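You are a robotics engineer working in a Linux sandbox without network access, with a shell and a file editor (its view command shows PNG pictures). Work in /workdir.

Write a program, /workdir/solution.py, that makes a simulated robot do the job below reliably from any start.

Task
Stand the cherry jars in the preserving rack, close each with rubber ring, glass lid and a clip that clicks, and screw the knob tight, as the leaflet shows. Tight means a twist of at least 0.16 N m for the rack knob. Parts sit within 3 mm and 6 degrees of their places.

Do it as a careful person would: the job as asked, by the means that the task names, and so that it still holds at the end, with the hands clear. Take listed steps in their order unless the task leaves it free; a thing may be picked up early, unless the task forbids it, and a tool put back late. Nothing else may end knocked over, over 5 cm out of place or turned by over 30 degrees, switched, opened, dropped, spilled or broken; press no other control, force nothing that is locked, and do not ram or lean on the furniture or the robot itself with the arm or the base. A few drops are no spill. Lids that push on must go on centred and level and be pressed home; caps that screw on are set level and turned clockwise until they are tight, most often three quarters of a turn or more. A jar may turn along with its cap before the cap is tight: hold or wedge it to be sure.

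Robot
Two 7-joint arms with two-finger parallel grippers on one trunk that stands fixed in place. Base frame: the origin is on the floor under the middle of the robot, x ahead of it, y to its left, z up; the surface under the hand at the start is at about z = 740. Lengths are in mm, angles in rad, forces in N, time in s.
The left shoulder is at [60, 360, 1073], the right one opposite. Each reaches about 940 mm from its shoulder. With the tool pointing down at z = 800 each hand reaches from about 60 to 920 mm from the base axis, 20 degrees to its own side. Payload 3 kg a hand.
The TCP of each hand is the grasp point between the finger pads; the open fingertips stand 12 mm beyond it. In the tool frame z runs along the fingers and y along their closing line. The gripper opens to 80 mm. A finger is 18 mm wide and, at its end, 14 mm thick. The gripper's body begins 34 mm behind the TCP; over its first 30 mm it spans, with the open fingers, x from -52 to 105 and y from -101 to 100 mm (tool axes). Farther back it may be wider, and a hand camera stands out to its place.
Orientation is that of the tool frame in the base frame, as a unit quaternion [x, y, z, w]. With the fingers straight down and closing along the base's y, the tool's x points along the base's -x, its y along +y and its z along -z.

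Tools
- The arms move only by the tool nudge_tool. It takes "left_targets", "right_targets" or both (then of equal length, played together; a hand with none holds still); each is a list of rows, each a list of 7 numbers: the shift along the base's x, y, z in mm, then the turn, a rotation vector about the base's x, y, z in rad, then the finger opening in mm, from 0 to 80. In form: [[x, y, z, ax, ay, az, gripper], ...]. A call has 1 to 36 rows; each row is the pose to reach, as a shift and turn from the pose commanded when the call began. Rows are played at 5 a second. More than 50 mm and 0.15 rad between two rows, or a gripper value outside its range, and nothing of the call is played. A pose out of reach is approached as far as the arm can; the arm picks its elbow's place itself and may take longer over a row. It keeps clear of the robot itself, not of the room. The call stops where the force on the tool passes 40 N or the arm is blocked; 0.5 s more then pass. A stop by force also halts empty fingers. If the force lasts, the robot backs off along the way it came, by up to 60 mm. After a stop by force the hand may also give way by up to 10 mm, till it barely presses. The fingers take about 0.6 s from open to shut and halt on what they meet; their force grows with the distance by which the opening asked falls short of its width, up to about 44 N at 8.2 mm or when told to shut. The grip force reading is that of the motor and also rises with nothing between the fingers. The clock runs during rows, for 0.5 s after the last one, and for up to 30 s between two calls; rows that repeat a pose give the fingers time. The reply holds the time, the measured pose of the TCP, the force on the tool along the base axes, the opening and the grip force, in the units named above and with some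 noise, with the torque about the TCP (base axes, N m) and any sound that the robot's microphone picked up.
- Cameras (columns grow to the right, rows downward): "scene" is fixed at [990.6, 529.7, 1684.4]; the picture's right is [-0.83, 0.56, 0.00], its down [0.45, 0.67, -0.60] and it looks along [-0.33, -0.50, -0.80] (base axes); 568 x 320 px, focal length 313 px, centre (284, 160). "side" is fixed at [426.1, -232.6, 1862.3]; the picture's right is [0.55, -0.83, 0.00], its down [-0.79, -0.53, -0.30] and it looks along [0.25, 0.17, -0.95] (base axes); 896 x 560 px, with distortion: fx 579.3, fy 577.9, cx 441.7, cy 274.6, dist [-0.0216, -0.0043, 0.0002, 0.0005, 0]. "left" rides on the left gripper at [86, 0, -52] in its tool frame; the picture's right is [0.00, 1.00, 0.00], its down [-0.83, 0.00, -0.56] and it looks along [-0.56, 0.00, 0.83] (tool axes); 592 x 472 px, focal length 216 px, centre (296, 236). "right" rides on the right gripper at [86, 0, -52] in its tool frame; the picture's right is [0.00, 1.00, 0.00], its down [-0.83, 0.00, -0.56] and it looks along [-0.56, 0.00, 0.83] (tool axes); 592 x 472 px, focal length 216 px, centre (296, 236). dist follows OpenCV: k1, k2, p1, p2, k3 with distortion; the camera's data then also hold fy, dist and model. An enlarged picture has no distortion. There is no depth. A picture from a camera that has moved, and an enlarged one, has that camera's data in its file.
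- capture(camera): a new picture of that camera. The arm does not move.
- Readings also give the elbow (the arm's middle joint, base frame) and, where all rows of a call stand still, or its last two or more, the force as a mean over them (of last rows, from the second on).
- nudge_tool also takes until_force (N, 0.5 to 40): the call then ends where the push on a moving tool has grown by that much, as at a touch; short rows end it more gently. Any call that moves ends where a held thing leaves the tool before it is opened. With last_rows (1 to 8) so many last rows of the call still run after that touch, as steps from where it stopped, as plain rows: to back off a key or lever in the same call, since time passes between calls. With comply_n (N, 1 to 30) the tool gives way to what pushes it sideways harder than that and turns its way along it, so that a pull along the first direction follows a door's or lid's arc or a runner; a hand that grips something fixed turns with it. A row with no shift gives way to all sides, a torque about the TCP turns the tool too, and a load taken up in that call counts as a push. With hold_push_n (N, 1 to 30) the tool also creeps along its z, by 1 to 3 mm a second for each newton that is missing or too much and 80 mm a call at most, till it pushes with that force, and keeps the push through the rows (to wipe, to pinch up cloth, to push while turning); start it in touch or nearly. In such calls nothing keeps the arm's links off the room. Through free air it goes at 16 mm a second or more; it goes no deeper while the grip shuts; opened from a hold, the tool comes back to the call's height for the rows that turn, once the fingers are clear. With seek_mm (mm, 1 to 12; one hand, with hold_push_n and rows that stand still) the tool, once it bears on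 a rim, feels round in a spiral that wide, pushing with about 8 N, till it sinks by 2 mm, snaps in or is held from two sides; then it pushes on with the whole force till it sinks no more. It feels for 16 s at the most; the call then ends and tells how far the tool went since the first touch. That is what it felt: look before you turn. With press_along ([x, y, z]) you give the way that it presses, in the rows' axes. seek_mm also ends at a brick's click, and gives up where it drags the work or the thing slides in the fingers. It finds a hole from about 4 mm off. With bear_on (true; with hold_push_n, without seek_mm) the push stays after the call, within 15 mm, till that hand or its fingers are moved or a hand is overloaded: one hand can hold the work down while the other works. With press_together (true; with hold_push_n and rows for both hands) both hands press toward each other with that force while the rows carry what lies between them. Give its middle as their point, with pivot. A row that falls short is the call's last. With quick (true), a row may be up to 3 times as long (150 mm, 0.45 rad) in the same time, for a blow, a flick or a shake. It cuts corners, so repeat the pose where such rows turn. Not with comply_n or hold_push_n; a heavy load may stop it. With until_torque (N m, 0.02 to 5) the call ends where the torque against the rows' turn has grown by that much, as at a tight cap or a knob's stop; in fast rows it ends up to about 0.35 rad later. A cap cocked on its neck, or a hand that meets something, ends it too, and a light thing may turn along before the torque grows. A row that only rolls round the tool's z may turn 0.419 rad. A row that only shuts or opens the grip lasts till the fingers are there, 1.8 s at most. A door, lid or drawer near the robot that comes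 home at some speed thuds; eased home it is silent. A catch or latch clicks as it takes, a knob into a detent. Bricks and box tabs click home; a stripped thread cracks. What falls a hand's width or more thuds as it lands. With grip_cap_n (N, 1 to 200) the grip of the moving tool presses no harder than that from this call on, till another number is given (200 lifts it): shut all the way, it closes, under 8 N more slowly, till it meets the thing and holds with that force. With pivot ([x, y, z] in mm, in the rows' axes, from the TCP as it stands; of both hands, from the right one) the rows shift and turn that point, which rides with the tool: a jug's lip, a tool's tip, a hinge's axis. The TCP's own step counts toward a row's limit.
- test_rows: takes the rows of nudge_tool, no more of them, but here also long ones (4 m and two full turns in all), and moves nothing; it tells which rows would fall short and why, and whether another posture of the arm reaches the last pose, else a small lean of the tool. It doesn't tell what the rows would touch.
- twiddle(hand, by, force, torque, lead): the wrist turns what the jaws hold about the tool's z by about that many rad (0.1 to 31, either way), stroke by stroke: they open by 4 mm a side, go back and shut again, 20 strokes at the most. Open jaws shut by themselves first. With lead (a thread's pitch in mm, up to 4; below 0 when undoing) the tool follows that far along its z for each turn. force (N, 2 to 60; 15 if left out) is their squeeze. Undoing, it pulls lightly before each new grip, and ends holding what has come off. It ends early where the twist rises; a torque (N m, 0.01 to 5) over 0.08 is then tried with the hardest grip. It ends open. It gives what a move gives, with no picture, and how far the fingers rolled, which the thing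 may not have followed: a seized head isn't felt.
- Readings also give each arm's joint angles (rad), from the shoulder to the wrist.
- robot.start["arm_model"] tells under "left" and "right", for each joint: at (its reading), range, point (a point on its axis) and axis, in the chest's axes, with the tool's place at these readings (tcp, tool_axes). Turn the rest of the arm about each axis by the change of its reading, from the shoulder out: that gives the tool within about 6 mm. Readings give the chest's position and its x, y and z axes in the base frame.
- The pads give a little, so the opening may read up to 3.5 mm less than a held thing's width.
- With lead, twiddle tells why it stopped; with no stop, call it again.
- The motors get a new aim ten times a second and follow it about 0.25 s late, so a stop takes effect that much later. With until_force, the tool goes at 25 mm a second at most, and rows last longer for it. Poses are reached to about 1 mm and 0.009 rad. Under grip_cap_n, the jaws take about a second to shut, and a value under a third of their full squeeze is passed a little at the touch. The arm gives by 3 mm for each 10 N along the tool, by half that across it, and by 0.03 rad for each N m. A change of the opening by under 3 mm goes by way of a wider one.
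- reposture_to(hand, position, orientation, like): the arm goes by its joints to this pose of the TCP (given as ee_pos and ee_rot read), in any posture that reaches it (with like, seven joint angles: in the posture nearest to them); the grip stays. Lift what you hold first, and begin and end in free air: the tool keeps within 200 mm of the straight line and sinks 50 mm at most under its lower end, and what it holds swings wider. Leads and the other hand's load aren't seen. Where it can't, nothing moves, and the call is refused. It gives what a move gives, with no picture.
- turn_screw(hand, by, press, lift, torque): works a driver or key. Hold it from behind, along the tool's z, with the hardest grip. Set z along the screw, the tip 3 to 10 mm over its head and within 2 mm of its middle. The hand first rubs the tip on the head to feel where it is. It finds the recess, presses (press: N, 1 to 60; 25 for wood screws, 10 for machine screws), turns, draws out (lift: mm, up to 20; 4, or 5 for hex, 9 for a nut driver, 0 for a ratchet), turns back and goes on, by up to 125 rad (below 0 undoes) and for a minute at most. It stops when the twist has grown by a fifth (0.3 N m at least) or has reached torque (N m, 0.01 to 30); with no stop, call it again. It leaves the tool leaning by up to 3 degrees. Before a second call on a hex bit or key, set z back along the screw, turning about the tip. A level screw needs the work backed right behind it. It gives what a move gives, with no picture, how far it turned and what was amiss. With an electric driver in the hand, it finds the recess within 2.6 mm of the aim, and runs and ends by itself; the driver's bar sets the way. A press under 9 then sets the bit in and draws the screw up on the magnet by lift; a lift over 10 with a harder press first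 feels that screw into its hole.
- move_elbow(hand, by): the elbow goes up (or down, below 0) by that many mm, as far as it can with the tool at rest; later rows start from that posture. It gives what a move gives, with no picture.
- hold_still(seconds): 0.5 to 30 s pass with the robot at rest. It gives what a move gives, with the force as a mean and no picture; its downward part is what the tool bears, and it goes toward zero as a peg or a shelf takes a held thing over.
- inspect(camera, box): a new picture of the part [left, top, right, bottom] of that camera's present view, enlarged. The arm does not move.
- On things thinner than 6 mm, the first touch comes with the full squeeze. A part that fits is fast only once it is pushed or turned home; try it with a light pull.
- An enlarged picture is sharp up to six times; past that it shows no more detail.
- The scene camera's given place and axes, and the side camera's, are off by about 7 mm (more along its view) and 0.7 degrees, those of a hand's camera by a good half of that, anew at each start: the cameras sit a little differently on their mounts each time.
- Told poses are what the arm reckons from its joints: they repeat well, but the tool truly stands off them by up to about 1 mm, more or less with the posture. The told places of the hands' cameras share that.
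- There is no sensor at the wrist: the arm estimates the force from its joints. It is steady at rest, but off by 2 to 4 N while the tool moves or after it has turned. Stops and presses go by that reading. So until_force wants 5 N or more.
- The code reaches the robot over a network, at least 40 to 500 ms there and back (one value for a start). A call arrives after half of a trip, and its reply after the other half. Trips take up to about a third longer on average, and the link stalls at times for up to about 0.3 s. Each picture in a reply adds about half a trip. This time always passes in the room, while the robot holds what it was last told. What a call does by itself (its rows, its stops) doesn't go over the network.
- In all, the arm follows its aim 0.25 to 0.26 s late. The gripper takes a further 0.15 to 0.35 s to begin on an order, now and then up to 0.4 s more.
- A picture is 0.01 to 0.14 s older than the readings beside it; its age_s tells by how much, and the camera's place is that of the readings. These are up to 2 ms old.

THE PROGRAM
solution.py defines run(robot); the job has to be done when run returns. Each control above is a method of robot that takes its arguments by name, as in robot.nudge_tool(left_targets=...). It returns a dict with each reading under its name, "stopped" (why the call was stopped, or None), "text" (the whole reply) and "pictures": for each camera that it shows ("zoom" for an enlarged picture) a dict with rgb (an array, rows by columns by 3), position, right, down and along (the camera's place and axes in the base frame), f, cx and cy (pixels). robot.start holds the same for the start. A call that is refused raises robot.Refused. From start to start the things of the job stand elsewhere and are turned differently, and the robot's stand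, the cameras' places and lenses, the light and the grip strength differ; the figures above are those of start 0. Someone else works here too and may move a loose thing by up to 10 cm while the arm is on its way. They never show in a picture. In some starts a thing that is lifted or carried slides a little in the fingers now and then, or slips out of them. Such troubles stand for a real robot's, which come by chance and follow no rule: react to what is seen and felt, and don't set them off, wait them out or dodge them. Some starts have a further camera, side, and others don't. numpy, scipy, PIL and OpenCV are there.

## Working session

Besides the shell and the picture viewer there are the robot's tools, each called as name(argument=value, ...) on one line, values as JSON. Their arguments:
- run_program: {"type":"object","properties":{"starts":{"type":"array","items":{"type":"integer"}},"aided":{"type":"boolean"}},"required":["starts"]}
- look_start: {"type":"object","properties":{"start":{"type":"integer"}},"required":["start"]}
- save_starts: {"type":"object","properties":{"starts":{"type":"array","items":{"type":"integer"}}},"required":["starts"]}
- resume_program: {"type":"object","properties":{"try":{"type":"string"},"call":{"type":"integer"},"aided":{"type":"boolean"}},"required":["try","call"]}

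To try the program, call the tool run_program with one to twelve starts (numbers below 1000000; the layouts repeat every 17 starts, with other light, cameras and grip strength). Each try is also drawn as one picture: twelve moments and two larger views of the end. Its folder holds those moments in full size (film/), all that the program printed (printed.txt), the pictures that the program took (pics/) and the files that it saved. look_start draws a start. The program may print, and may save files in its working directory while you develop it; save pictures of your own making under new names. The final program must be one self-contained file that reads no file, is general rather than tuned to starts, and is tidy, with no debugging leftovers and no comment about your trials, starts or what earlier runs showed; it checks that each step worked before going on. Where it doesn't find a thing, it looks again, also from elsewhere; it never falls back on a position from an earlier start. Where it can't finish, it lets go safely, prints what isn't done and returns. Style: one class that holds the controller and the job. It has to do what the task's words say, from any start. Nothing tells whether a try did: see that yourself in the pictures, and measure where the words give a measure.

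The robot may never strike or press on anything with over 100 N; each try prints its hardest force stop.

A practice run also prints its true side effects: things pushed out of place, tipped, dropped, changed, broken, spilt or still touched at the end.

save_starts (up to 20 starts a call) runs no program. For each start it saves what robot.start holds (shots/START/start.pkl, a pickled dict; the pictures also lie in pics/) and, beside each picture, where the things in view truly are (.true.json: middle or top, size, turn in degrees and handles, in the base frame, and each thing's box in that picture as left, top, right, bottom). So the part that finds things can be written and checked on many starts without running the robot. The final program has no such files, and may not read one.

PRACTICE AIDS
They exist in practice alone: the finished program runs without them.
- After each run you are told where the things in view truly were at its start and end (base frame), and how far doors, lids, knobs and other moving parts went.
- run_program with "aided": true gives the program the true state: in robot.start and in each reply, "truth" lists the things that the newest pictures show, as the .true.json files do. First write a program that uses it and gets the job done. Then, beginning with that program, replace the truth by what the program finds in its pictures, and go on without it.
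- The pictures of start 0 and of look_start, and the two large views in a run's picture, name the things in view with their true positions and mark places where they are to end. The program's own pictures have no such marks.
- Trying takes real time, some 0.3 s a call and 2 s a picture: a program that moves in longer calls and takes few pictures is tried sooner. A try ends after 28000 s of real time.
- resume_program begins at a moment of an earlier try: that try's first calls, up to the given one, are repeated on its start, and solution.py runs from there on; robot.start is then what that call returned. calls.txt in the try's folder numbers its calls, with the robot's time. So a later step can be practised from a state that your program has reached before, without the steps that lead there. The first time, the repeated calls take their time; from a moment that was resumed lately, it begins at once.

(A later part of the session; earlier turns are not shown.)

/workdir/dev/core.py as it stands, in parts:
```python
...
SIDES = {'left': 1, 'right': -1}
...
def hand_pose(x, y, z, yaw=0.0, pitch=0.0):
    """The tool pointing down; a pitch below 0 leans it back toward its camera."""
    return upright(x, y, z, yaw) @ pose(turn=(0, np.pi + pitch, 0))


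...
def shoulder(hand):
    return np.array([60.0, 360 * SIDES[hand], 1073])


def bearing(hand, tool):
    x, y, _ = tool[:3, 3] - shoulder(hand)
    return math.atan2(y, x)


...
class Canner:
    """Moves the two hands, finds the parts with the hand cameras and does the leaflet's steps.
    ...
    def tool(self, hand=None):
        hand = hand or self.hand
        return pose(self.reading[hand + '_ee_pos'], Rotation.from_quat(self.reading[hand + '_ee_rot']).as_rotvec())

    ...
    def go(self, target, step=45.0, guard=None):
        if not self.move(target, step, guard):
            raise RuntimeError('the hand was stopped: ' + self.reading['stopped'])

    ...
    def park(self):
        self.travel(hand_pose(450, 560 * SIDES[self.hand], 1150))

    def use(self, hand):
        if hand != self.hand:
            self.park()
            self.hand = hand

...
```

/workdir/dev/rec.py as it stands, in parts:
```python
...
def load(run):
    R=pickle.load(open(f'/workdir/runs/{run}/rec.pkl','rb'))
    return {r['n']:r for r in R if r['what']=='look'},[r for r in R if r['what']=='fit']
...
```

```bash
cd /workdir; grep -n "SETBACK\|^END" runs/012_start40/log.txt; awk -v a=400 -v b=500 '{if($2=="nudge"||$2=="twidd")n=$1; if(n>=a&&n<=b)print}' runs/012_start40/log.txt | grep -v "fit survey" | cut -c1-220
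```

```text
198:SETBACK 121 the ring does not go onto its seat
478:SETBACK 306 the clip is not where it was seen
529:SETBACK 329 the hand was stopped: stopped in row 7 (right hand): the held thing left the tool; the commanded pose is now the measured one
590:SETBACK 361 no clip is where a hand can take it
677:SETBACK 413 the clip is not where it was seen
793:SETBACK 495 the clip does not go onto its seat
840:SETBACK 518 no clip is where a hand can take it
959:SETBACK 604 the clip does not go onto its seat
1007:SETBACK 627 no clip is where a hand can take it
1131:SETBACK 718 the clip does not go onto its seat
1263:SETBACK 814 the clip does not go onto its seat
1308:SETBACK 837 no clip is where a hand can take it
1427:SETBACK 923 the clip does not go onto its seat
1474:SETBACK 946 no clip is where a hand can take it
1509:SETBACK 959 no clip is where a hand can take it
1515:END [4, 3, 4, 4] False calls 963 sim 1816.2 real 3241
    400 nudge 910.1 r [453.6, 22.8, 784.5] F [-1.2, 0.2, -1.1] w 14.9 32.1  stops so far: 1, the hardest at 40 N
put_on clip 2
    401 nudge 912.3 r [453.4, 22.7, 959.4] F [-0.8, 1.0, 0.3] w 14.9 32.2  stops so far: 1, the hardest at 40 N
    402 nudge 915.0 r [648.5, -148.6, 959.3] F [0.3, 0.6, -0.3] w 14.9 32.0  stops so far: 1, the hardest at 40 N
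    403 nudge 917.3 r [648.3, -148.7, 925.7] F [0.3, -1.6, -0.2] w 14.9 31.9  stops so far: 1, the hardest at 40 N
measure_load
  fit measure_load clip_outline [404] q0.61 [ 647.9 -148.3  881.2] y89.9 t0.4 d [0.11 0.11 0.05] [0.14 0.01 0.25]
find_seat clip 2
  fit find_seat lid_outline [405] q0.74 [ 647.6 -151.   819. ] y-0.5 t0.0 d [ 0.02 -2.24 -0.05] [-0.  0. -0.]
    406 nudge 921.0 r [647.4, -150.6, 889.2] F [-0.4, 0.1, -1.9] w 14.9 31.8  stops so far: 1, the hardest at 40 N
    407 nudge 922.3 r [647.7, -151.6, 880.4] F [0.1, -0.7, 0.5] w 14.9 31.6  stops so far: 1, the hardest at 40 N
    408 nudge 926.1 r [648.3, -150.5, 848.9] F [-0.1, 1.7, 9.3] w 14.9 31.8  heard: snap stops so far: 1, the hardest at 40 N
    409 nudge 928.0 r [648.3, -150.5, 848.9] F [-0.1, 1.2, 2.8] w 24.8 0.0  stops so far: 1, the hardest at 40 N
pick right clip [ 384.3 -691.1  740. ] y90.3 t0.0 [ 384.3 -691.1  784.5] y0.3 t0.0
    410 nudge 929.6 r [648.0, -151.2, 926.0] F [-0.4, 1.9, -0.1] w 27.8 0.0  stops so far: 1, the hardest at 40 N
    411 nudge 933.5 r [384.3, -691.3, 926.2] F [0.3, 1.0, 1.3] w 27.8 0.1  stops so far: 1, the hardest at 40 N
    412 nudge 939.2 r [383.9, -691.3, 807.4] F [-0.8, 0.7, 0.1] w 27.8 0.0  stops so far: 1, the hardest at 40 N
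  fit pick clip_outline [413] q0.13 [ 384.3 -691.   740. ] y89.4 t0.0 d [ 0.12  0.02 -0.03] [ 0.   -0.   -0.93]
SETBACK 413 the clip is not where it was seen
free_hand
    414 nudge 941.6 r [384.3, -691.4, 926.7] F [0.3, 0.4, 0.0] w 27.8 0.1  stops so far: 1, the hardest at 40 N
survey 5
    415 nudge 944.5 r [578.2, -453.5, 1150.1] F [-0.3, 0.8, -0.7] w 27.8 0.1  stops so far: 1, the hardest at 40 N
    417 nudge 947.2 r [717.3, -253.6, 1150.0] F [-0.7, -1.6, -1.0] w 27.8 0.0  stops so far: 1, the hardest at 40 N
    419 nudge 949.9 r [557.9, -64.3, 1150.0] F [-1.6, -0.4, -1.3] w 27.8 0.0  stops so far: 1, the hardest at 40 N
    421 nudge 953.6 r [450.0, -560.6, 1149.8] F [0.4, -1.5, 0.9] w 27.8 0.1  stops so far: 1, the hardest at 40 N
    422 nudge 955.7 l [577.9, 405.9, 1150.2] F [-3.8, -2.2, 3.1] w 64.0 0.1  stops so far: 1, the hardest at 40 N
    424 nudge 958.4 l [718.5, 206.3, 1149.5] F [-3.2, -3.4, 3.6] w 64.0 0.0  stops so far: 1, the hardest at 40 N
    426 nudge 960.9 l [557.3, 14.9, 1150.4] F [-3.7, -3.6, 4.4] w 64.0 0.1  stops so far: 1, the hardest at 40 N
  table [ 730. -100.  740.] y-0.0 t0.0 leaflet [ 840. -168.  740.] y4.0 t0.0 rack [ 693.  -103.7  740. ] y-0.4 t0.0
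   jar
   ring
   lid
   clip [627.9 253.9 740. ] y101.9 t0.0
   knob [ 659.5 -297.6  740. ] y-0.0 t0.0
pick left clip [627.9 253.9 740. ] y101.9 t0.0 [627.9 253.9 784.5] y11.9 t0.0
    428 nudge 977.0 l [628.4, 254.2, 926.9] F [-3.9, -3.2, 6.1] w 28.1 0.1  stops so far: 1, the hardest at 40 N
    429 nudge 982.7 l [628.0, 253.8, 808.1] F [-0.2, -0.1, -1.4] w 28.1 0.1  stops so far: 1, the hardest at 40 N
  fit pick clip_outline [430] q0.61 [628.2 255.8 739.9] y101.4 t0.0 d [ 1.77 -0.63 -0.1 ] [ 0.    0.   -0.51]
  colour clip 0.31
take clip [628.2 255.8 740. ] y101.4 t0.0 [628.2 255.8 784.5] y11.4 t0.0
    431 nudge 984.6 l [628.9, 255.6, 808.0] F [-0.5, -0.9, -1.6] w 28.1 0.0  stops so far: 1, the hardest at 40 N
    432 nudge 985.7 l [628.3, 256.0, 797.9] F [-0.2, -1.8, -2.2] w 28.1 0.1  stops so far: 1, the hardest at 40 N
    433 nudge 987.4 l [627.7, 255.4, 784.6] F [0.0, 2.1, 1.7] w 28.1 0.0  stops so far: 1, the hardest at 40 N
    434 nudge 989.0 l [627.7, 255.4, 784.5] F [-0.5, 2.1, 1.5] w 14.9 32.2  stops so far: 1, the hardest at 40 N
put_on clip 1
    435 nudge 991.2 l [628.0, 255.9, 959.2] F [0.7, 1.6, 1.6] w 14.9 31.8  stops so far: 1, the hardest at 40 N
    436 nudge 993.9 l [644.2, -32.2, 959.2] F [-0.1, 0.8, 0.1] w 14.9 31.7  left hand out of reach, approached as far as the arm can: row 9 (row 9: joint 1 at its end (1 is at the shoulder); short by 25.0 mm and 0.017 ra
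    437 nudge 994.9 l [644.3, -31.8, 958.2] F [-0.2, -0.2, 0.0] w 14.9 31.7  left hand out of reach, approached as far as the arm can: row 1 (row 1: joint 1 at its end (1 is at the shoulder); short by 41.0 mm and 0.017 r
measure_load
  fit measure_load clip_outline [438] q0.64 [644.7 -31.6 913.5] y90.8 t0.4 d [ 0.33  0.17 -0.34] [ 0.08 -0.07  0.16]
find_seat clip 1
  fit find_seat lid_outline [439] q0.79 [647.3 -56.7 819.1] y-0.4 t0.0 d [-0.08  0.7   0.1 ] [-0.  0. -0.]
    440 nudge 997.1 l [644.9, -32.7, 955.1] F [-0.4, -0.3, 0.4] w 14.9 32.0  left hand out of reach, approached as far as the arm can: row 1 (row 1: joint 1 at its end (1 is at the shoulder); short by 34.0 mm and 0.017 r
    441 nudge 998.1 l [645.2, -32.4, 952.0] F [0.6, 0.2, -0.1] w 14.9 32.1  left hand out of reach, approached as far as the arm can: row 1 (row 1: joint 1 at its end (1 is at the shoulder); short by 36.0 mm and 0.017 ra
    442 nudge 999.6 l [646.4, -32.4, 945.1] F [0.0, 1.0, -0.7] w 14.9 32.7  left hand out of reach, approached as far as the arm can: row 4 (row 4: joint 1 at its end (1 is at the shoulder); short by 3.0 mm and 0.0 rad) 
    443 nudge 1001.2 l [647.2, -32.5, 937.7] F [1.1, 1.1, -0.5] w 14.9 32.0  left hand out of reach, approached as far as the arm can: row 4 (row 4: joint 1 at its end (1 is at the shoulder); short by 4.0 mm and 0.0 rad)
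    444 nudge 1002.5 l [648.2, -32.5, 933.6] F [-0.7, 0.0, 0.3] w 14.9 31.9  left hand out of reach, approached as far as the arm can: row 3 (row 3: joint 1 at its end (1 is at the shoulder); short by 3.0 mm and 0.0 rad)
    445 nudge 1003.9 l [648.6, -32.3, 928.3] F [-0.9, 0.4, -0.9] w 14.9 31.6  left hand out of reach, approached as far as the arm can: row 3 (row 3: joint 1 at its end (1 is at the shoulder); short by 3.0 mm and 0.0 rad
    446 nudge 1005.2 l [649.9, -32.5, 924.4] F [-0.9, -0.6, -0.5] w 14.9 31.4  left hand out of reach, approached as far as the arm can: row 3 (row 3: joint 1 at its end (1 is at the shoulder); short by 3.0 mm and 0.0 ra
    447 nudge 1006.6 l [649.9, -32.0, 919.3] F [0.3, -0.1, 0.7] w 14.9 31.9  left hand out of reach, approached as far as the arm can: row 3 (row 3: joint 1 at its end (1 is at the shoulder); short by 3.0 mm and 0.0 rad)
    448 nudge 1007.9 l [651.3, -31.5, 915.2] F [0.3, -0.1, -0.3] w 14.9 32.1  left hand out of reach, approached as far as the arm can: row 3 (row 3: joint 1 at its end (1 is at the shoulder); short by 4.0 mm and 0.0 rad
    449 nudge 1009.3 l [652.2, -31.4, 910.2] F [-0.1, -0.1, -0.8] w 14.9 31.9  left hand out of reach, approached as far as the arm can: row 3 (row 3: joint 1 at its end (1 is at the shoulder); short by 4.0 mm and 0.0 ra
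    450 nudge 1010.7 l [652.1, -31.5, 905.5] F [0.5, -0.5, 1.1] w 14.9 32.0  left hand out of reach, approached as far as the arm can: row 3 (row 3: joint 1 at its end (1 is at the shoulder); short by 3.0 mm and 0.0 rad)
    451 nudge 1011.8 l [652.5, -31.8, 904.2] F [-0.2, 0.2, 0.0] w 14.9 32.3  left hand out of reach, approached as far as the arm can: row 2 (row 2: joint 1 at its end (1 is at the shoulder); short by 3.0 mm and 0.0 rad)
    452 nudge 1013.2 l [652.6, -31.8, 899.4] F [0.0, 0.0, -0.6] w 14.9 32.5  left hand out of reach, approached as far as the arm can: row 3 (row 3: joint 1 at its end (1 is at the shoulder); short by 4.0 mm and 0.0 rad)
    453 nudge 1014.5 l [653.2, -31.0, 897.6] F [0.0, 0.3, -0.1] w 14.9 32.4  left hand out of reach, approached as far as the arm can: row 2 (row 2: joint 1 at its end (1 is at the shoulder); short by 3.0 mm and 0.0 rad)
    454 nudge 1015.6 l [653.9, -31.4, 895.5] F [0.3, 0.1, -0.2] w 14.9 32.3  left hand out of reach, approached as far as the arm can: row 2 (row 2: joint 1 at its end (1 is at the shoulder); short by 3.0 mm and 0.0 rad)
    455 nudge 1016.8 l [654.0, -31.4, 892.9] F [0.5, 0.5, -0.4] w 14.9 32.2  left hand out of reach, approached as far as the arm can: row 2 (row 2: joint 1 at its end (1 is at the shoulder); short by 3.0 mm and 0.0 rad)
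    456 nudge 1017.9 l [653.9, -31.3, 890.8] F [0.5, -1.0, -0.7] w 14.9 31.8  left hand out of reach, approached as far as the arm can: row 2 (row 2: joint 1 at its end (1 is at the shoulder); short by 3.0 mm and 0.0 rad
    457 nudge 1019.1 l [654.0, -31.3, 888.8] F [0.2, 0.4, -0.1] w 14.9 31.6  left hand out of reach, approached as far as the arm can: row 2 (row 2: joint 1 at its end (1 is at the shoulder); short by 3.0 mm and 0.0 rad)
    458 nudge 1020.2 l [655.3, -31.1, 886.8] F [0.0, -0.9, -0.3] w 14.9 32.5  left hand out of reach, approached as far as the arm can: row 2 (row 2: joint 1 at its end (1 is at the shoulder); short by 3.0 mm and 0.0 rad
    459 nudge 1021.4 l [655.3, -30.9, 884.6] F [-0.4, -0.5, 0.0] w 14.9 31.9  left hand out of reach, approached as far as the arm can: row 2 (row 2: joint 1 at its end (1 is at the shoulder); short by 4.0 mm and 0.0 rad
    460 nudge 1022.5 l [654.9, -31.0, 900.4] F [0.9, 1.3, 0.7] w 14.9 31.5  stops so far: 1, the hardest at 40 N
    461 nudge 1023.5 l [655.0, -31.0, 900.4] F [-0.3, 0.1, -0.3] w 14.9 32.0  left hand out of reach, approached as far as the arm can: row 1 (row 1: joint 1 at its end (1 is at the shoulder); short by 31.0 mm and 0.052 
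measure_load
  fit measure_load clip_outline [462] q0.63 [655.5 -31.  855.7] y92.6 t0.7 d [-0.04 -0.03 -0.03] [ 0.02  0.01 -0.17]
find_seat clip 1
  fit find_seat lid_outline [463] q0.77 [647.4 -56.6 819.1] y-0.4 t0.0 d [0.17 0.1  0.11] [-0. -0.  0.]
    464 nudge 1025.7 l [655.0, -31.0, 900.4] F [-0.1, 0.1, -0.3] w 14.9 31.7  left hand out of reach, approached as far as the arm can: row 1 (row 1: joint 1 at its end (1 is at the shoulder); short by 29.0 mm and 0.052 
    465 nudge 1026.6 l [655.1, -30.7, 899.1] F [-0.5, 0.2, -0.2] w 14.9 31.6  left hand out of reach, approached as far as the arm can: row 1 (row 1: joint 1 at its end (1 is at the shoulder); short by 33.0 mm and 0.052 
    466 nudge 1027.8 l [655.5, -30.1, 897.3] F [0.4, -0.2, -0.9] w 14.9 32.6  left hand out of reach, approached as far as the arm can: row 2 (row 2: joint 1 at its end (1 is at the shoulder); short by 3.0 mm and 0.0 rad
    467 nudge 1029.1 l [656.1, -30.4, 892.8] F [-0.3, -0.1, -0.4] w 14.9 32.2  left hand out of reach, approached as far as the arm can: row 3 (row 3: joint 1 at its end (1 is at the shoulder); short by 4.0 mm and 0.0 ra
    468 nudge 1030.3 l [656.1, -30.2, 890.9] F [0.1, 0.2, -0.4] w 14.9 31.7  left hand out of reach, approached as far as the arm can: row 2 (row 2: joint 1 at its end (1 is at the shoulder); short by 3.0 mm and 0.0 rad)
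    469 nudge 1031.4 l [656.2, -30.3, 888.8] F [0.3, -0.3, 0.4] w 14.9 32.6  left hand out of reach, approached as far as the arm can: row 2 (row 2: joint 1 at its end (1 is at the shoulder); short by 3.0 mm and 0.0 rad)
    470 nudge 1032.6 l [656.2, -30.2, 886.6] F [-0.5, 0.3, 0.4] w 14.9 31.9  left hand out of reach, approached as far as the arm can: row 2 (row 2: joint 1 at its end (1 is at the shoulder); short by 3.0 mm and 0.0 rad)
    471 nudge 1033.7 l [656.1, -30.4, 884.6] F [-0.3, 0.2, -0.5] w 14.9 32.0  left hand out of reach, approached as far as the arm can: row 2 (row 2: joint 1 at its end (1 is at the shoulder); short by 4.0 mm and 0.0 rad
    472 nudge 1034.9 l [656.3, -30.2, 899.8] F [-0.5, -0.1, -1.2] w 14.9 32.2  stops so far: 1, the hardest at 40 N
    473 nudge 1035.8 l [656.7, -30.2, 901.3] F [-0.6, -0.6, -0.6] w 14.9 32.3  left hand out of reach, approached as far as the arm can: row 1 (row 1: joint 1 at its end (1 is at the shoulder); short by 23.0 mm and 0.035
measure_load
  fit measure_load clip_outline [474] q0.63 [657.6 -30.1 856.6] y93.1 t0.7 d [-0.    0.01  0.01] [ 0.   -0.01  0.  ]
find_seat clip 1
  fit find_seat lid_outline [475] q0.77 [647.7 -56.6 819.1] y-0.4 t0.0 d [ 0.23 -0.02  0.05] [-0. -0.  0.]
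    476 nudge 1038.1 l [656.9, -30.0, 901.3] F [0.1, -0.3, 0.0] w 14.9 32.5  left hand out of reach, approached as far as the arm can: row 1 (row 1: joint 1 at its end (1 is at the shoulder); short by 30.0 mm and 0.07 ra
    477 nudge 1039.0 l [656.8, -30.1, 899.9] F [0.0, -0.4, -0.4] w 14.9 31.9  left hand out of reach, approached as far as the arm can: row 1 (row 1: joint 1 at its end (1 is at the shoulder); short by 35.0 mm and 0.07 r
    478 nudge 1040.4 l [657.1, -30.1, 896.0] F [-0.2, 0.4, 0.2] w 14.9 32.0  left hand out of reach, approached as far as the arm can: row 3 (row 3: joint 1 at its end (1 is at the shoulder); short by 4.0 mm and 0.0 rad)
    479 nudge 1041.8 l [657.2, -30.4, 892.1] F [0.2, -0.3, 0.3] w 14.9 31.6  left hand out of reach, approached as far as the arm can: row 3 (row 3: joint 1 at its end (1 is at the shoulder); short by 4.0 mm and 0.0 rad)
    480 nudge 1043.0 l [657.4, -29.9, 889.9] F [0.1, 0.2, -0.1] w 14.9 31.4  left hand out of reach, approached as far as the arm can: row 2 (row 2: joint 1 at its end (1 is at the shoulder); short by 3.0 mm and 0.0 rad)
    481 nudge 1044.1 l [657.3, -30.2, 888.0] F [-0.1, -0.4, 0.0] w 14.9 31.3  left hand out of reach, approached as far as the arm can: row 2 (row 2: joint 1 at its end (1 is at the shoulder); short by 3.0 mm and 0.0 rad
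    482 nudge 1045.2 l [657.3, -30.1, 885.9] F [0.4, 0.2, -0.1] w 14.9 31.7  left hand out of reach, approached as far as the arm can: row 2 (row 2: joint 1 at its end (1 is at the shoulder); short by 3.0 mm and 0.0 rad)
    483 nudge 1046.4 l [657.4, -29.8, 884.1] F [-0.1, 1.1, -0.4] w 14.9 32.4  left hand out of reach, approached as far as the arm can: row 2 (row 2: joint 1 at its end (1 is at the shoulder); short by 4.0 mm and 0.0 rad
    484 nudge 1047.5 l [657.6, -30.1, 898.9] F [0.7, 0.2, -0.2] w 14.6 31.8  stops so far: 1, the hardest at 40 N
    485 nudge 1048.5 l [657.6, -30.0, 898.8] F [0.1, 0.0, -0.1] w 14.6 31.8  left hand out of reach, approached as far as the arm can: row 1 (row 1: joint 1 at its end (1 is at the shoulder); short by 36.0 mm and 0.07 ra
measure_load
  fit measure_load clip_outline [486] q0.67 [658.4 -30.2 848.3] y93.1 t1.1 d [-0.1   0.09 -5.81] [ 0.03  0.04 -0.06]
find_seat clip 1
  fit find_seat lid_outline [487] q0.76 [647.7 -56.4 819.1] y-0.4 t0.0 d [0.04 0.23 0.08] [-0. -0.  0.]
    488 nudge 1050.7 l [657.6, -30.0, 898.8] F [-0.2, 0.1, 0.1] w 14.6 31.5  left hand out of reach, approached as far as the arm can: row 1 (row 1: joint 1 at its end (1 is at the shoulder); short by 29.0 mm and 0.07 ra
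    489 nudge 1051.6 l [657.6, -30.0, 898.8] F [0.0, -0.1, 0.0] w 14.6 32.2  left hand out of reach, approached as far as the arm can: row 1 (row 1: joint 1 at its end (1 is at the shoulder); short by 31.0 mm and 0.07 ra
    490 nudge 1052.8 l [658.0, -29.4, 897.1] F [-0.4, 0.1, -0.5] w 14.6 32.0  left hand out of reach, approached as far as the arm can: row 2 (row 2: joint 1 at its end (1 is at the shoulder); short by 4.0 mm and 0.0 rad
    491 nudge 1053.9 l [658.1, -29.2, 894.8] F [-0.9, 0.5, -0.1] w 14.6 32.0  left hand out of reach, approached as far as the arm can: row 2 (row 2: joint 1 at its end (1 is at the shoulder); short by 3.0 mm and 0.0 rad
    492 nudge 1055.2 l [658.1, -29.0, 893.5] F [0.2, -0.1, -0.6] w 14.6 32.2  left hand out of reach, approached as far as the arm can: row 2 (row 2: joint 1 at its end (1 is at the shoulder); short by 3.0 mm and 0.0 rad
    493 nudge 1056.3 l [658.2, -29.1, 891.3] F [0.6, -1.1, -1.1] w 14.6 31.4  left hand out of reach, approached as far as the arm can: row 2 (row 2: joint 1 at its end (1 is at the shoulder); short by 3.0 mm and 0.0 rad
    494 nudge 1057.4 l [658.5, -28.4, 889.7] F [-0.7, 0.1, 0.5] w 14.6 31.8  left hand out of reach, approached as far as the arm can: row 2 (row 2: joint 1 at its end (1 is at the shoulder); short by 4.0 mm and 0.0 rad)
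    495 nudge 1058.6 l [658.7, -28.1, 903.9] F [-0.8, -0.1, -0.1] w 14.6 32.1  stops so far: 1, the hardest at 40 N
SETBACK 495 the clip does not go onto its seat
free_hand
    496 nudge 1059.7 l [658.6, -28.3, 903.9] F [-0.8, 0.1, 0.2] w 14.6 32.5  stops so far: 1, the hardest at 40 N
    497 nudge 1060.9 l [659.6, -27.3, 925.5] F [-1.4, -1.0, 1.4] w 14.6 31.9  left hand out of reach, approached as far as the arm can: row 2 (row 2: joint 1 at its end (1 is at the shoulder); short by 21.0 mm and 0.0 ra
set_down [600.6  41.1 790.7] y-29.9 t0.1
    498 nudge 1062.1 l [660.1, -25.7, 945.5] F [-0.7, 1.1, 0.1] w 14.6 32.2  left hand out of reach, approached as far as the arm can: row 2 (row 2: joint 1 at its end (1 is at the shoulder); short by 20.0 mm and 0.0 rad
    499 nudge 1064.0 l [600.9, 41.0, 965.6] F [1.9, 2.5, -0.7] w 14.6 32.0  stops so far: 1, the hardest at 40 N
    500 nudge 1070.2 l [600.1, 40.8, 835.8] F [-2.6, -0.7, 0.2] w 14.6 31.8  stops so far: 1, the hardest at 40 N
measure_load
  fit measure_load clip_outline [501] q0.59 [600.6  40.8 785.6] y60.1 t0.2 d [-0.07  0.09  0.04] [ 0.06  0.05 -0.06]
```

```bash
cd /workdir; ls runs/012_start40 | head; head -5 runs/012_start40/calls.txt | cut -c1-300; grep -c "out of reach" runs/012_start*/log.txt; python3 -c "
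import pickle,numpy as np
s=pickle.load(open('shots/0/start.pkl','rb'))
for h in ('left','right'):
    m=s['arm_model'][h]
    print(h, type(m))
    if isinstance(m,dict):
        for k,v in m.items():
            if isinstance(v,list) and isinstance(v[0],dict):
                for j in v: print('  ',j)
            else: print(k,v)
print(s['text'])
"
```

```text
calls.txt
film
film.png
log.txt
pics
printed.txt
rec.pkl
solution.py
1 1.4 s nudge_tool
2 4.9 s nudge_tool
3 6.5 s nudge_tool
4 8.2 s nudge_tool
5 10.0 s nudge_tool
runs/012_start34/log.txt:0
runs/012_start35/log.txt:0
runs/012_start36/log.txt:0
runs/012_start37/log.txt:0
runs/012_start38/log.txt:0
runs/012_start39/log.txt:0
runs/012_start40/log.txt:274
runs/012_start41/log.txt:0
runs/012_start42/log.txt:0
runs/012_start43/log.txt:0
runs/012_start44/log.txt:0
runs/012_start46/log.txt:0
left <class 'dict'>
at [0.09966, -0.02688, 0.13107, 2.10504, 0.00471, 1.06325, 0.22864]
range [[-2.86234, 2.86234], [-1.72788, 1.72788], [-2.86234, 2.86234], [0.10472, 3.03687], [-2.86234, 2.86234], [-0.57596, 3.12414], [-3.64774, 2.07694]]
point [[60.0, 360.0, 0.0], [60.0, 360.0, 0.0], [51.6, 360.8, 315.9], [131.8, 342.0, 318.1], [497.7, 256.5, 203.5], [497.7, 256.5, 203.5], [583.4, 236.5, 96.5]]
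axis [[0.0, 0.0, -1.0], [0.0994, 0.995, 0.0], [0.0267, -0.0027, -0.9996], [0.2285, 0.9735, 0.0035], [-0.8512, 0.1981, 0.486], [0.2263, 0.9741, -0.0006], [0.0002, 0.0006, 1.0]]
slides [False, False, False, False, False, False, False]
tcp [583.4, 236.5, -3.5]
tool_axes [[-1.0, -0.0004, 0.0002], [-0.0004, 1.0, -0.0006], [-0.0002, -0.0006, -1.0]]
right <class 'dict'>
at [0.16074, 0.17191, 0.07959, 1.94779, -0.01588, 1.02276, 0.24819]
range [[-2.86234, 2.86234], [-1.72788, 1.72788], [-2.86234, 2.86234], [0.10472, 3.03687], [-2.86234, 2.86234], [-0.57596, 3.12414], [-3.64774, 2.07694]]
point [[60.0, -360.0, 0.0], [60.0, -360.0, 0.0], [113.3, -351.3, 311.3], [192.3, -331.9, 297.3], [552.0, -242.4, 167.5], [552.0, -242.4, 167.5], [637.3, -220.8, 60.5]]
axis [[0.0, 0.0, 1.0], [-0.1601, 0.9871, 0.0], [0.1688, 0.0274, 0.9853], [-0.2369, 0.9714, 0.0136], [0.8274, 0.2091, -0.5213], [-0.245, 0.9695, 0.0], [-0.0002, 0.0, -1.0]]
slides [False, False, False, False, False, False, False]
tcp [637.3, -220.8, -39.5]
tool_axes [[-1.0, 0.0008, 0.0002], [0.0008, 1.0, 0.0], [-0.0002, 0.0, -1.0]]
t: 0.0
left_ee_pos: [583.5, 236.3, 1069.5]
left_ee_rot: [0.0, 1.0, 0.0, 0.0]
left_contact_force: [0.0, 0.0, 0.0]
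left_ft_torque: [0.0, 0.0, 0.0]
left_grip_width: 80.1
left_gripper_force: 0.0
left_joint angles: [0.099, -0.026, 0.131, 2.105, 0.005, 1.063, 0.229]
left_elbow: [132.0, 342.1, 1391.0]
right_ee_pos: [637.3, -220.9, 1033.6]
right_ee_rot: [0.001, 1.0, 0.0, 0.0]
right_contact_force: [0.0, 0.0, 0.0]
right_ft_torque: [0.0, 0.0, 0.0]
right_grip_width: 80.1
right_gripper_force: 0.1
right_joint angles: [0.161, 0.171, 0.08, 1.948, -0.016, 1.023, 0.248]
right_elbow: [191.9, -331.9, 1369.8]
chest position: [0.0, -0.2, 1073.0]
chest axes: [[1.0, -0.0002, 0.0], [0.0002, 1.0, 0.0], [0.0, 0.0, 1.0]]
```

```bash
cd /workdir; grep -h "out of reach" runs/012_start*/log.txt | sed 's/.*out of reach//' | sed 's/row [0-9]*/row/g; s/short by.*//' | sort | uniq -c | sort -rn | head -20; for s in 34 35 36 37 38 39 41 42 43 44 46; do grep -m2 "out of reach" runs/012_start$s/log.txt | cut -c1-250; done; ls dev; nproc
```

```text
    274 , approached as far as the arm can: row (row: joint 1 at its end (1 is at the shoulder); 
base.py
cal.py
core.py
core_mid.py
core_v1.py
core_v2.py
dims.py
e1.py
e2.py
e3.py
e4.py
e5.py
e6.py
e7.py
ft.py
geo.py
head.py
hooks.py
job.py
m.png
m1.py
m2.py
m3.py
m4.py
mkstate.py
mont.py
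mounts.pkl
o1.txt
o2.txt
pk.py
plan.py
r1.py
rec.py
s1.py
s2.py
src
st.py
state
t1.py
t10.py
t11.py
t2.py
t3.py
t4.py
t5.py
t6.py
t7.py
t8.py
t9.py
tv.py
v0.py
v1.py
2
```

```bash
cd /workdir/dev; cat > post_test.py <<'EOF'

def run(robot):
    c = Canner(robot)
    rng = np.random.default_rng(3)
    log = open('log.txt', 'w')
    J = lambda: np.array(c.reading[c.hand + '_joint angles'])
    np.set_printoptions(suppress=True, precision=2, linewidth=200)
    for hand in SIDES:
        c.use(hand)
        s = SIDES[hand]
        for i in range(70):
            k = rng.integers(0, 4)
            if k == 0: t = hand_pose(450, 560 * s, 1150)
            elif k == 1: t = hand_pose(540 + rng.uniform(-45, 45), (430 + rng.uniform(-45, 45)) * s, 1150, 0, 0.2)
            else:
                t = hand_pose(rng.uniform(420, 640), s * rng.uniform(30, 600), 960, 0)
                t = hand_pose(*t[:3, 3], bearing(hand, t) + s * rng.uniform(-2.5, 1.5))
            try: c.go(t)
            except RuntimeError as e: print(e, file=log)
            q = J()
            print(hand, i, t[:3, 3].round(), 'r', round(norm(t[:2, 3] - shoulder(hand)[:2])), 'q', q, c.reading[hand + '_elbow'], 'OOR' if 'out of reach' in c.reading['text'] else '', file=log, flush=True)
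            if abs(q[2]) > 1.5:
                t0 = c.reading['t']
                like = [q[0] + q[2], q[1] * math.cos(q[2]), 0, q[3], 0, q[5], q[6]]
                try:
                    c.reading = robot.reposture_to(hand=hand, position=c.reading[hand + '_ee_pos'], orientation=c.reading[hand + '_ee_rot'], like=[float(v) for v in like])
                    print('   repost', np.array(like), '->', J(), c.reading[hand + '_ee_pos'], c.reading['t'] - t0, c.reading['text'].split('\n')[:1], [l for l in c.reading['text'].split('\n') if not l.startswith(('left_', 'right_', 'chest'))], file=log, flush=True)
                    c.aim[hand] = c.tool()
                except robot.Refused as e:
                    print('   refused', np.array(like), e, file=log, flush=True)
    c.park()
EOF
cat core.py post_test.py > ../solution.py
```

```text
(no output)
```

run_program(starts=[0])

```text
start 0: the program ran to its end; ended at 369 s after 149 calls; force stops 0; side effects: none; picture: runs/013_start0/film.png
truly, at the start (base frame, mm): preserving rack middle [697.0, 10.0, 813.0], turned -91.0 degrees; small cherry jar middle [534.0, 75.0, 780.0], turned -2.0 degrees; rubber jar ring middle [554.0, -222.0, 757.0], turned -13.0 degrees; glass jar lid middle [883.0, -150.0, 746.0], turned -10.0 degrees; small cherry jar middle [774.0, 397.0, 780.0], turned 148.0 degrees; rubber jar ring middle [550.0, -296.0, 757.0], turned 7.0 degrees; glass jar lid middle [666.0, -482.0, 746.0], turned -80.0 degrees; small cherry jar middle [627.0, 491.0, 780.0], turned 169.0 degrees; rubber jar ring middle [545.0, -371.0, 757.0], turned 2.0 degrees; glass jar lid middle [846.0, -319.0, 746.0], turned 149.0 degrees; small cherry jar middle [817.0, 266.0, 780.0], turned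 169.0 degrees; rubber jar ring middle [541.0, -447.0, 757.0], turned -18.0 degrees; glass jar lid middle [688.0, -305.0, 746.0], turned -59.0 degrees; spring clip middle [529.0, -57.0, 761.0], turned 132.0 degrees; spring clip middle [713.0, 189.0, 761.0], turned -170.0 degrees; spring clip middle [841.0, 158.0, 761.0], turned -120.0 degrees
truly, at the end (base frame, mm): preserving rack middle [697.0, 10.0, 813.0], turned -91.0 degrees; small cherry jar middle [534.0, 75.0, 780.0], turned -2.0 degrees; rubber jar ring middle [554.0, -222.0, 757.0], turned -13.0 degrees; glass jar lid middle [883.0, -150.0, 746.0], turned -10.0 degrees; small cherry jar middle [774.0, 397.0, 780.0], turned 148.0 degrees; rubber jar ring middle [550.0, -296.0, 757.0], turned 7.0 degrees; glass jar lid middle [666.0, -482.0, 746.0], turned -80.0 degrees; small cherry jar middle [627.0, 491.0, 780.0], turned 169.0 degrees; rubber jar ring middle [545.0, -371.0, 757.0], turned 2.0 degrees; glass jar lid middle [846.0, -319.0, 746.0], turned 149.0 degrees; small cherry jar middle [817.0, 266.0, 780.0], turned 169.0 degrees; rubber jar ring middle [541.0, -447.0, 757.0], turned -18.0 degrees; glass jar lid middle [688.0, -305.0, 746.0], turned -59.0 degrees; spring clip middle [529.0, -57.0, 761.0], turned 132.0 degrees; spring clip middle [713.0, 189.0, 761.0], turned -170.0 degrees; spring clip middle [841.0, 158.0, 761.0], turned -120.0 degrees
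```

```bash
cd /workdir; cp dev/core_v2.py solution.py; cut -c1-230 runs/013_start0/log.txt | head -90
```

```text
left 0 [472. 487. 960.] r 431 q [-0.14 -0.18 -0.16  2.59 -0.03  0.73 -0.15] [82.0, 376.9, 1398.0] 
left 1 [ 450.  560. 1150.] r 438 q [-0.2  -0.39 -0.24  2.27 -0.1   1.26 -0.39] [10.1, 370.2, 1395.9] 
left 2 [ 450.  560. 1150.] r 438 q [-0.2  -0.39 -0.24  2.27 -0.1   1.26 -0.39] [10.1, 370.2, 1395.9] 
left 3 [ 450.  560. 1150.] r 438 q [-0.2  -0.39 -0.24  2.26 -0.1   1.26 -0.39] [11.0, 369.8, 1396.0] 
left 4 [ 538.  399. 1150.] r 480 q [-0.05 -0.12 -0.02  1.97 -0.02  1.49 -0.07] [103.0, 364.0, 1396.7] 
left 5 [ 561.  395. 1150.] r 502 q [-0.04 -0.05 -0.02  1.89 -0.01  1.5  -0.07] [125.9, 365.0, 1393.1] 
left 6 [ 542.  424. 1150.] r 486 q [-0.07 -0.11 -0.05  1.96 -0.03  1.49 -0.11] [106.9, 366.9, 1395.9] 
left 7 [ 548.  451. 1150.] r 496 q [-0.09 -0.07 -0.07  1.92 -0.04  1.49 -0.16] [116.9, 372.0, 1393.9] 
left 8 [483. 400. 960.] r 424 q [-0.09 -0.2  -0.01  2.61 -0.    0.73  0.29] [77.9, 362.2, 1399.0] 
left 9 [484.  31. 960.] r 537 q [ 0.24  0.12  0.43  2.24 -0.07  0.79  1.45] [161.9, 300.1, 1377.0] 
left 10 [489. 538. 960.] r 465 q [-0.21 -0.08 -0.18  2.48 -0.02  0.74 -0.14] [110.0, 385.9, 1395.1] 
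left 11 [ 537.  455. 1150.] r 487 q [-0.1  -0.1  -0.07  1.95 -0.04  1.49 -0.17] [108.1, 371.1, 1395.9] 
left 12 [ 559.  419. 1150.] r 502 q [-0.07 -0.05 -0.04  1.89 -0.02  1.5  -0.1 ] [124.9, 368.2, 1393.0] 
left 13 [ 450.  560. 1150.] r 438 q [-0.21 -0.39 -0.23  2.26 -0.09  1.26 -0.4 ] [12.2, 369.0, 1396.1] 
left 14 [ 554.  469. 1150.] r 506 q [-0.11 -0.04 -0.09  1.89 -0.04  1.5  -0.19] [126.0, 375.0, 1392.0] 
left 15 [ 450.  560. 1150.] r 438 q [-0.21 -0.39 -0.23  2.26 -0.09  1.26 -0.4 ] [11.0, 369.3, 1395.9] 
left 16 [559. 200. 960.] r 524 q [ 0.08  0.08  0.23  2.29 -0.02  0.78  0.48] [163.0, 333.0, 1382.0] 
left 17 [ 450.  560. 1150.] r 438 q [-0.21 -0.39 -0.23  2.26 -0.09  1.26 -0.39] [11.0, 367.9, 1396.1] 
left 18 [ 515.  460. 1150.] r 465 q [-0.11 -0.17 -0.08  2.02 -0.05  1.49 -0.18] [86.9, 370.1, 1397.8] 
left 19 [565. 419. 960.] r 508 q [-0.11  0.04 -0.01  2.34  0.    0.77  0.78] [153.9, 371.1, 1385.9] 
left 20 [587. 531. 960.] r 554 q [-0.33  0.15  0.02  2.18 -0.01  0.8  -2.09] [184.0, 401.1, 1372.1] 
left 21 [ 571.  420. 1150.] r 515 q [-0.18 -0.02  0.07  1.85 -0.02  1.51 -0.1 ] [136.9, 368.1, 1390.0] 
left 22 [452. 428. 960.] r 398 q [-0.09 -0.28 -0.08  2.69 -0.03  0.72 -1.31] [52.0, 366.0, 1398.9] 
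left 23 [ 573.  410. 1150.] r 516 q [-0.21 -0.01  0.12  1.85 -0.02  1.51 -0.09] [137.9, 366.1, 1390.0] 
left 24 [508. 379. 960.] r 448 q [-0.08 -0.12  0.04  2.53  0.    0.74 -1.71] [103.0, 360.0, 1397.0] 
left 25 [460. 456. 960.] r 411 q [-0.37 -0.24  0.14  2.65  0.05  0.73  0.48] [69.1, 350.9, 1399.0] 
left 26 [ 578.  404. 1150.] r 520 q [-0.24 -0.    0.16  1.83 -0.02  1.51 -0.07] [142.1, 366.0, 1389.1] 
left 27 [607. 126. 960.] r 595 q [ 0.05  0.28  0.37  2.02 -0.13  0.86  1.45] [221.0, 322.0, 1354.9] 
left 28 [554. 583. 960.] r 542 q [-0.41  0.13 -0.01  2.22  0.01  0.79  0.64] [170.9, 410.0, 1376.0] 
left 29 [594.  61. 960.] r 612 q [ 0.01  0.36  0.54  1.95 -0.24  0.89 -0.86] [237.1, 316.0, 1343.9] 
left 30 [ 450.  560. 1150.] r 438 q [-0.57 -0.38  0.08  2.26  0.04  1.26 -0.51] [30.1, 331.9, 1396.9] 
left 31 [ 450.  560. 1150.] r 438 q [-0.57 -0.38  0.08  2.26  0.04  1.26 -0.51] [30.1, 331.9, 1396.9] 
left 32 [ 514.  462. 1150.] r 466 q [-0.48 -0.18  0.26  2.03 -0.    1.48 -0.23] [89.9, 352.0, 1398.0] 
left 33 [ 450.  560. 1150.] r 438 q [-0.59 -0.38  0.1   2.26  0.04  1.26 -0.51] [30.0, 329.9, 1397.0] 
left 34 [ 522.  429. 1150.] r 467 q [-0.47 -0.18  0.31  2.02  0.02  1.48 -0.18] [91.1, 348.0, 1397.9] 
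left 35 [ 450.  560. 1150.] r 438 q [-0.56 -0.38  0.08  2.27  0.03  1.26 -0.5 ] [29.0, 333.0, 1397.0] 
left 36 [ 582.  449. 1150.] r 529 q [-0.43  0.03  0.28  1.8  -0.04  1.51 -0.14] [149.8, 376.0, 1386.9] 
left 37 [467. 341. 960.] r 407 q [-0.37 -0.27  0.43  2.66  0.17  0.73  0.2 ] [60.1, 322.9, 1397.0] 
left 38 [570. 240. 960.] r 524 q [-0.28  0.09  0.51  2.28 -0.07  0.79 -0.09] [168.2, 348.9, 1381.0] 
left 39 [ 450.  560. 1150.] r 438 q [-0.6  -0.38  0.1   2.26  0.04  1.26 -0.51] [30.9, 329.8, 1397.1] 
left 40 [ 450.  560. 1150.] r 438 q [-0.6  -0.38  0.1   2.26  0.04  1.26 -0.51] [30.9, 329.8, 1397.1] 
left 41 [567. 328. 960.] r 508 q [-0.33  0.04  0.4   2.34 -0.02  0.76 -0.26] [154.1, 359.0, 1385.9] 
left 42 [529. 101. 960.] r 535 q [-0.09  0.13  0.59  2.24 -0.1   0.8  -0.5 ] [173.1, 323.0, 1376.9] 
left 43 [ 450.  560. 1150.] r 438 q [-0.63 -0.38  0.14  2.26  0.06  1.26 -0.53] [33.1, 325.9, 1397.1] 
left 44 [590. 254. 960.] r 541 q [-0.09  0.13  0.29  2.22 -0.06  0.8  -2.38] [181.2, 347.2, 1375.9] 
left 45 [536. 147. 960.] r 522 q [ 0.16  0.07  0.26  2.29 -0.03  0.78  0.49] [157.9, 322.0, 1382.0] 
left 46 [504. 548. 960.] r 482 q [-0.2  -0.04 -0.2   2.43 -0.01  0.74 -0.93] [124.9, 389.9, 1392.0] 
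left 47 [ 526.  416. 1150.] r 470 q [-0.11 -0.16 -0.    2.01 -0.02  1.49 -0.11] [91.9, 363.8, 1398.1] 
left 48 [ 503.  434. 1150.] r 450 q [-0.18 -0.22  0.03  2.08 -0.02  1.48 -0.15] [72.0, 359.9, 1399.1] 
left 49 [ 578.  436. 1150.] r 523 q [-0.17  0.01  0.04  1.81 -0.03  1.51 -0.13] [146.0, 372.0, 1387.9] 
left 50 [628. 510. 960.] r 588 q [-0.21  0.25 -0.05  2.04  0.02  0.85  0.46] [214.1, 397.1, 1359.0] 
left 51 [599. 497. 960.] r 556 q [-0.37  0.16  0.12  2.17 -0.03  0.81 -1.46] [186.9, 398.0, 1372.0] 
left 52 [495. 179. 960.] r 471 q [-0.03 -0.07  0.42  2.46  0.05  0.74 -0.25] [113.9, 328.0, 1393.1] 
left 53 [ 524.  441. 1150.] r 471 q [-0.35 -0.16  0.18  2.01 -0.01  1.49 -0.18] [94.1, 357.2, 1398.0] 
left 54 [ 450.  560. 1150.] r 438 q [-0.45 -0.38 -0.02  2.27 -0.01  1.25 -0.46] [22.0, 343.0, 1397.0] 
left 55 [443. 282. 960.] r 391 q [ 0.   -0.3   0.21  2.71  0.09  0.73 -1.01] [42.0, 342.9, 1398.9] 
left 56 [ 503.  400. 1150.] r 445 q [-0.28 -0.24  0.18  2.09  0.02  1.48 -0.12] [69.2, 346.9, 1398.9] 
left 57 [533. 261. 960.] r 483 q [-0.14 -0.03  0.35  2.42  0.01  0.75  0.15] [130.7, 342.0, 1390.7] 
left 58 [ 450.  560. 1150.] r 438 q [-0.43 -0.38 -0.04  2.27 -0.01  1.25 -0.47] [21.1, 345.9, 1397.0] 
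left 59 [ 513.  469. 1150.] r 466 q [-0.34 -0.17  0.12  2.03 -0.03  1.48 -0.22] [89.3, 360.0, 1397.9] 
left 60 [ 508.  410. 1150.] r 451 q [-0.29 -0.21  0.17  2.07  0.01  1.49 -0.13] [76.0, 350.1, 1399.0] 
left 61 [ 450.  560. 1150.] r 438 q [-0.4  -0.38 -0.06  2.26 -0.02  1.26 -0.46] [20.1, 349.1, 1396.9] 
left 62 [ 515.  433. 1150.] r 461 q [-0.29 -0.18  0.13  2.03 -0.01  1.49 -0.16] [85.9, 357.0, 1398.9] 
left 63 [ 579.  396. 1150.] r 521 q [-0.24  0.01  0.18  1.83 -0.01  1.51 -0.06] [144.0, 366.0, 1389.0] 
left 64 [567. 534. 960.] r 536 q [-0.35  0.11  0.02  2.24 -0.    0.79  1.5 ] [170.0, 398.1, 1378.2] 
left 65 [ 508.  433. 1150.] r 454 q [-0.29 -0.2   0.13  2.06 -0.01  1.48 -0.17] [78.2, 355.0, 1399.2] 
left 66 [ 450.  560. 1150.] r 438 q [-0.39 -0.38 -0.08  2.27 -0.03  1.26 -0.45] [19.9, 351.0, 1396.9] 
left 67 [432. 365. 960.] r 372 q [ 0.11 -0.36 -0.13  2.77 -0.07  0.73 -1.76] [25.0, 374.9, 1396.8] 
left 68 [626. 337. 960.] r 567 q [ 0.18  0.19 -0.15  2.13  0.04  0.82 -2.49] [200.0, 346.2, 1368.1] 
left 69 [434. 267. 960.] r 386 q [ 0.17 -0.32  0.08  2.73  0.04  0.72  0.86] [38.0, 356.8, 1399.0] 
right 0 [ 567. -261.  960.] r 517 q [ 0.05  0.06  0.14  2.31 -0.01  0.78 -1.43] [159.9, -343.1, 1382.9] 
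right 1 [ 450. -560. 1150.] r 438 q [-0.36 -0.38 -0.1   2.26 -0.03  1.26 -0.44] [17.9, -353.0, 1397.1] 
right 2 [ 488. -242.  960.] r 444 q [-0.12 -0.14  0.4   2.54  0.08  0.74  0.5 ] [93.0, -332.0, 1396.8] 
right 3 [ 529. -477.  960.] r 483 q [-0.31 -0.03  0.07  2.42  0.    0.75 -0.44] [130.0, -376.9, 1390.9] 
right 4 [ 518. -527.  960.] r 487 q [-0.36 -0.02  0.01  2.41  0.01  0.76 -0.24] [132.1, -385.9, 1391.0] 
right 5 [ 450. -560. 1150.] r 438 q [-0.45 -0.38 -0.02  2.26 -0.01  1.26 -0.47] [22.9, -344.3, 1396.9] 
right 6 [ 450. -560. 1150.] r 438 q [-0.45 -0.38 -0.02  2.26 -0.01  1.26 -0.47] [22.9, -344.3, 1396.9] 
right 7 [ 420. -224.  960.] r 385 q [-0.16 -0.36  0.56  2.72  0.27  0.75  0.38] [21.1, -308.9, 1393.1] 
right 8 [ 543. -408.  960.] r 486 q [-0.53 -0.03  0.43  2.41  0.02  0.76  0.99] [135.1, -364.0, 1391.1] 
right 9 [ 570. -342.  960.] r 511 q [-0.44  0.05  0.48  2.33 -0.04  0.78 -0.23] [157.0, -363.8, 1385.1] 
right 10 [ 491. -412.  960.] r 434 q [-0.58 -0.19  0.47  2.58  0.13  0.73 -0.14] [90.8, -336.0, 1396.9] 
right 11 [ 593. -304.  960.] r 536 q [-0.37  0.12  0.48  2.24 -0.08  0.79 -2.33] [178.0, -365.0, 1376.9] 
right 12 [ 450. -560. 1150.] r 438 q [-0.85 -0.4   0.33  2.26  0.13  1.26 -0.59] [45.9, -303.1, 1393.9] 
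right 13 [ 609. -395.  960.] r 550 q [-0.67  0.18  0.61  2.19 -0.14  0.81  0.17] [186.0, -398.9, 1372.1] 
right 14 [ 450. -560. 1150.] r 438 q [-0.87 -0.4   0.34  2.26  0.14  1.27 -0.59] [46.9, -302.0, 1394.1] 
right 15 [ 527. -450. 1150.] r 476 q [-0.78 -0.17  0.56  1.99  0.04  1.49 -0.23] [102.0, -340.1, 1395.8] 
right 16 [ 611. -529.  960.] r 576 q [-0.8   0.25  0.52  2.09 -0.16  0.84  1.46] [192.0, -436.9, 1361.9] 
right 17 [ 450. -560. 1150.] r 438 q [-0.83 -0.4   0.31  2.26  0.13  1.26 -0.58] [44.1, -306.1, 1395.0] 
right 18 [ 505. -465. 1150.] r 458 q [-0.75 -0.23  0.49  2.05  0.05  1.48 -0.29] [87.0, -332.0, 1397.0] 
right 19 [ 450. -560. 1150.] r 438 q [-0.84 -0.4   0.32  2.26  0.12  1.27 -0.58] [44.9, -304.9, 1395.1] 
```

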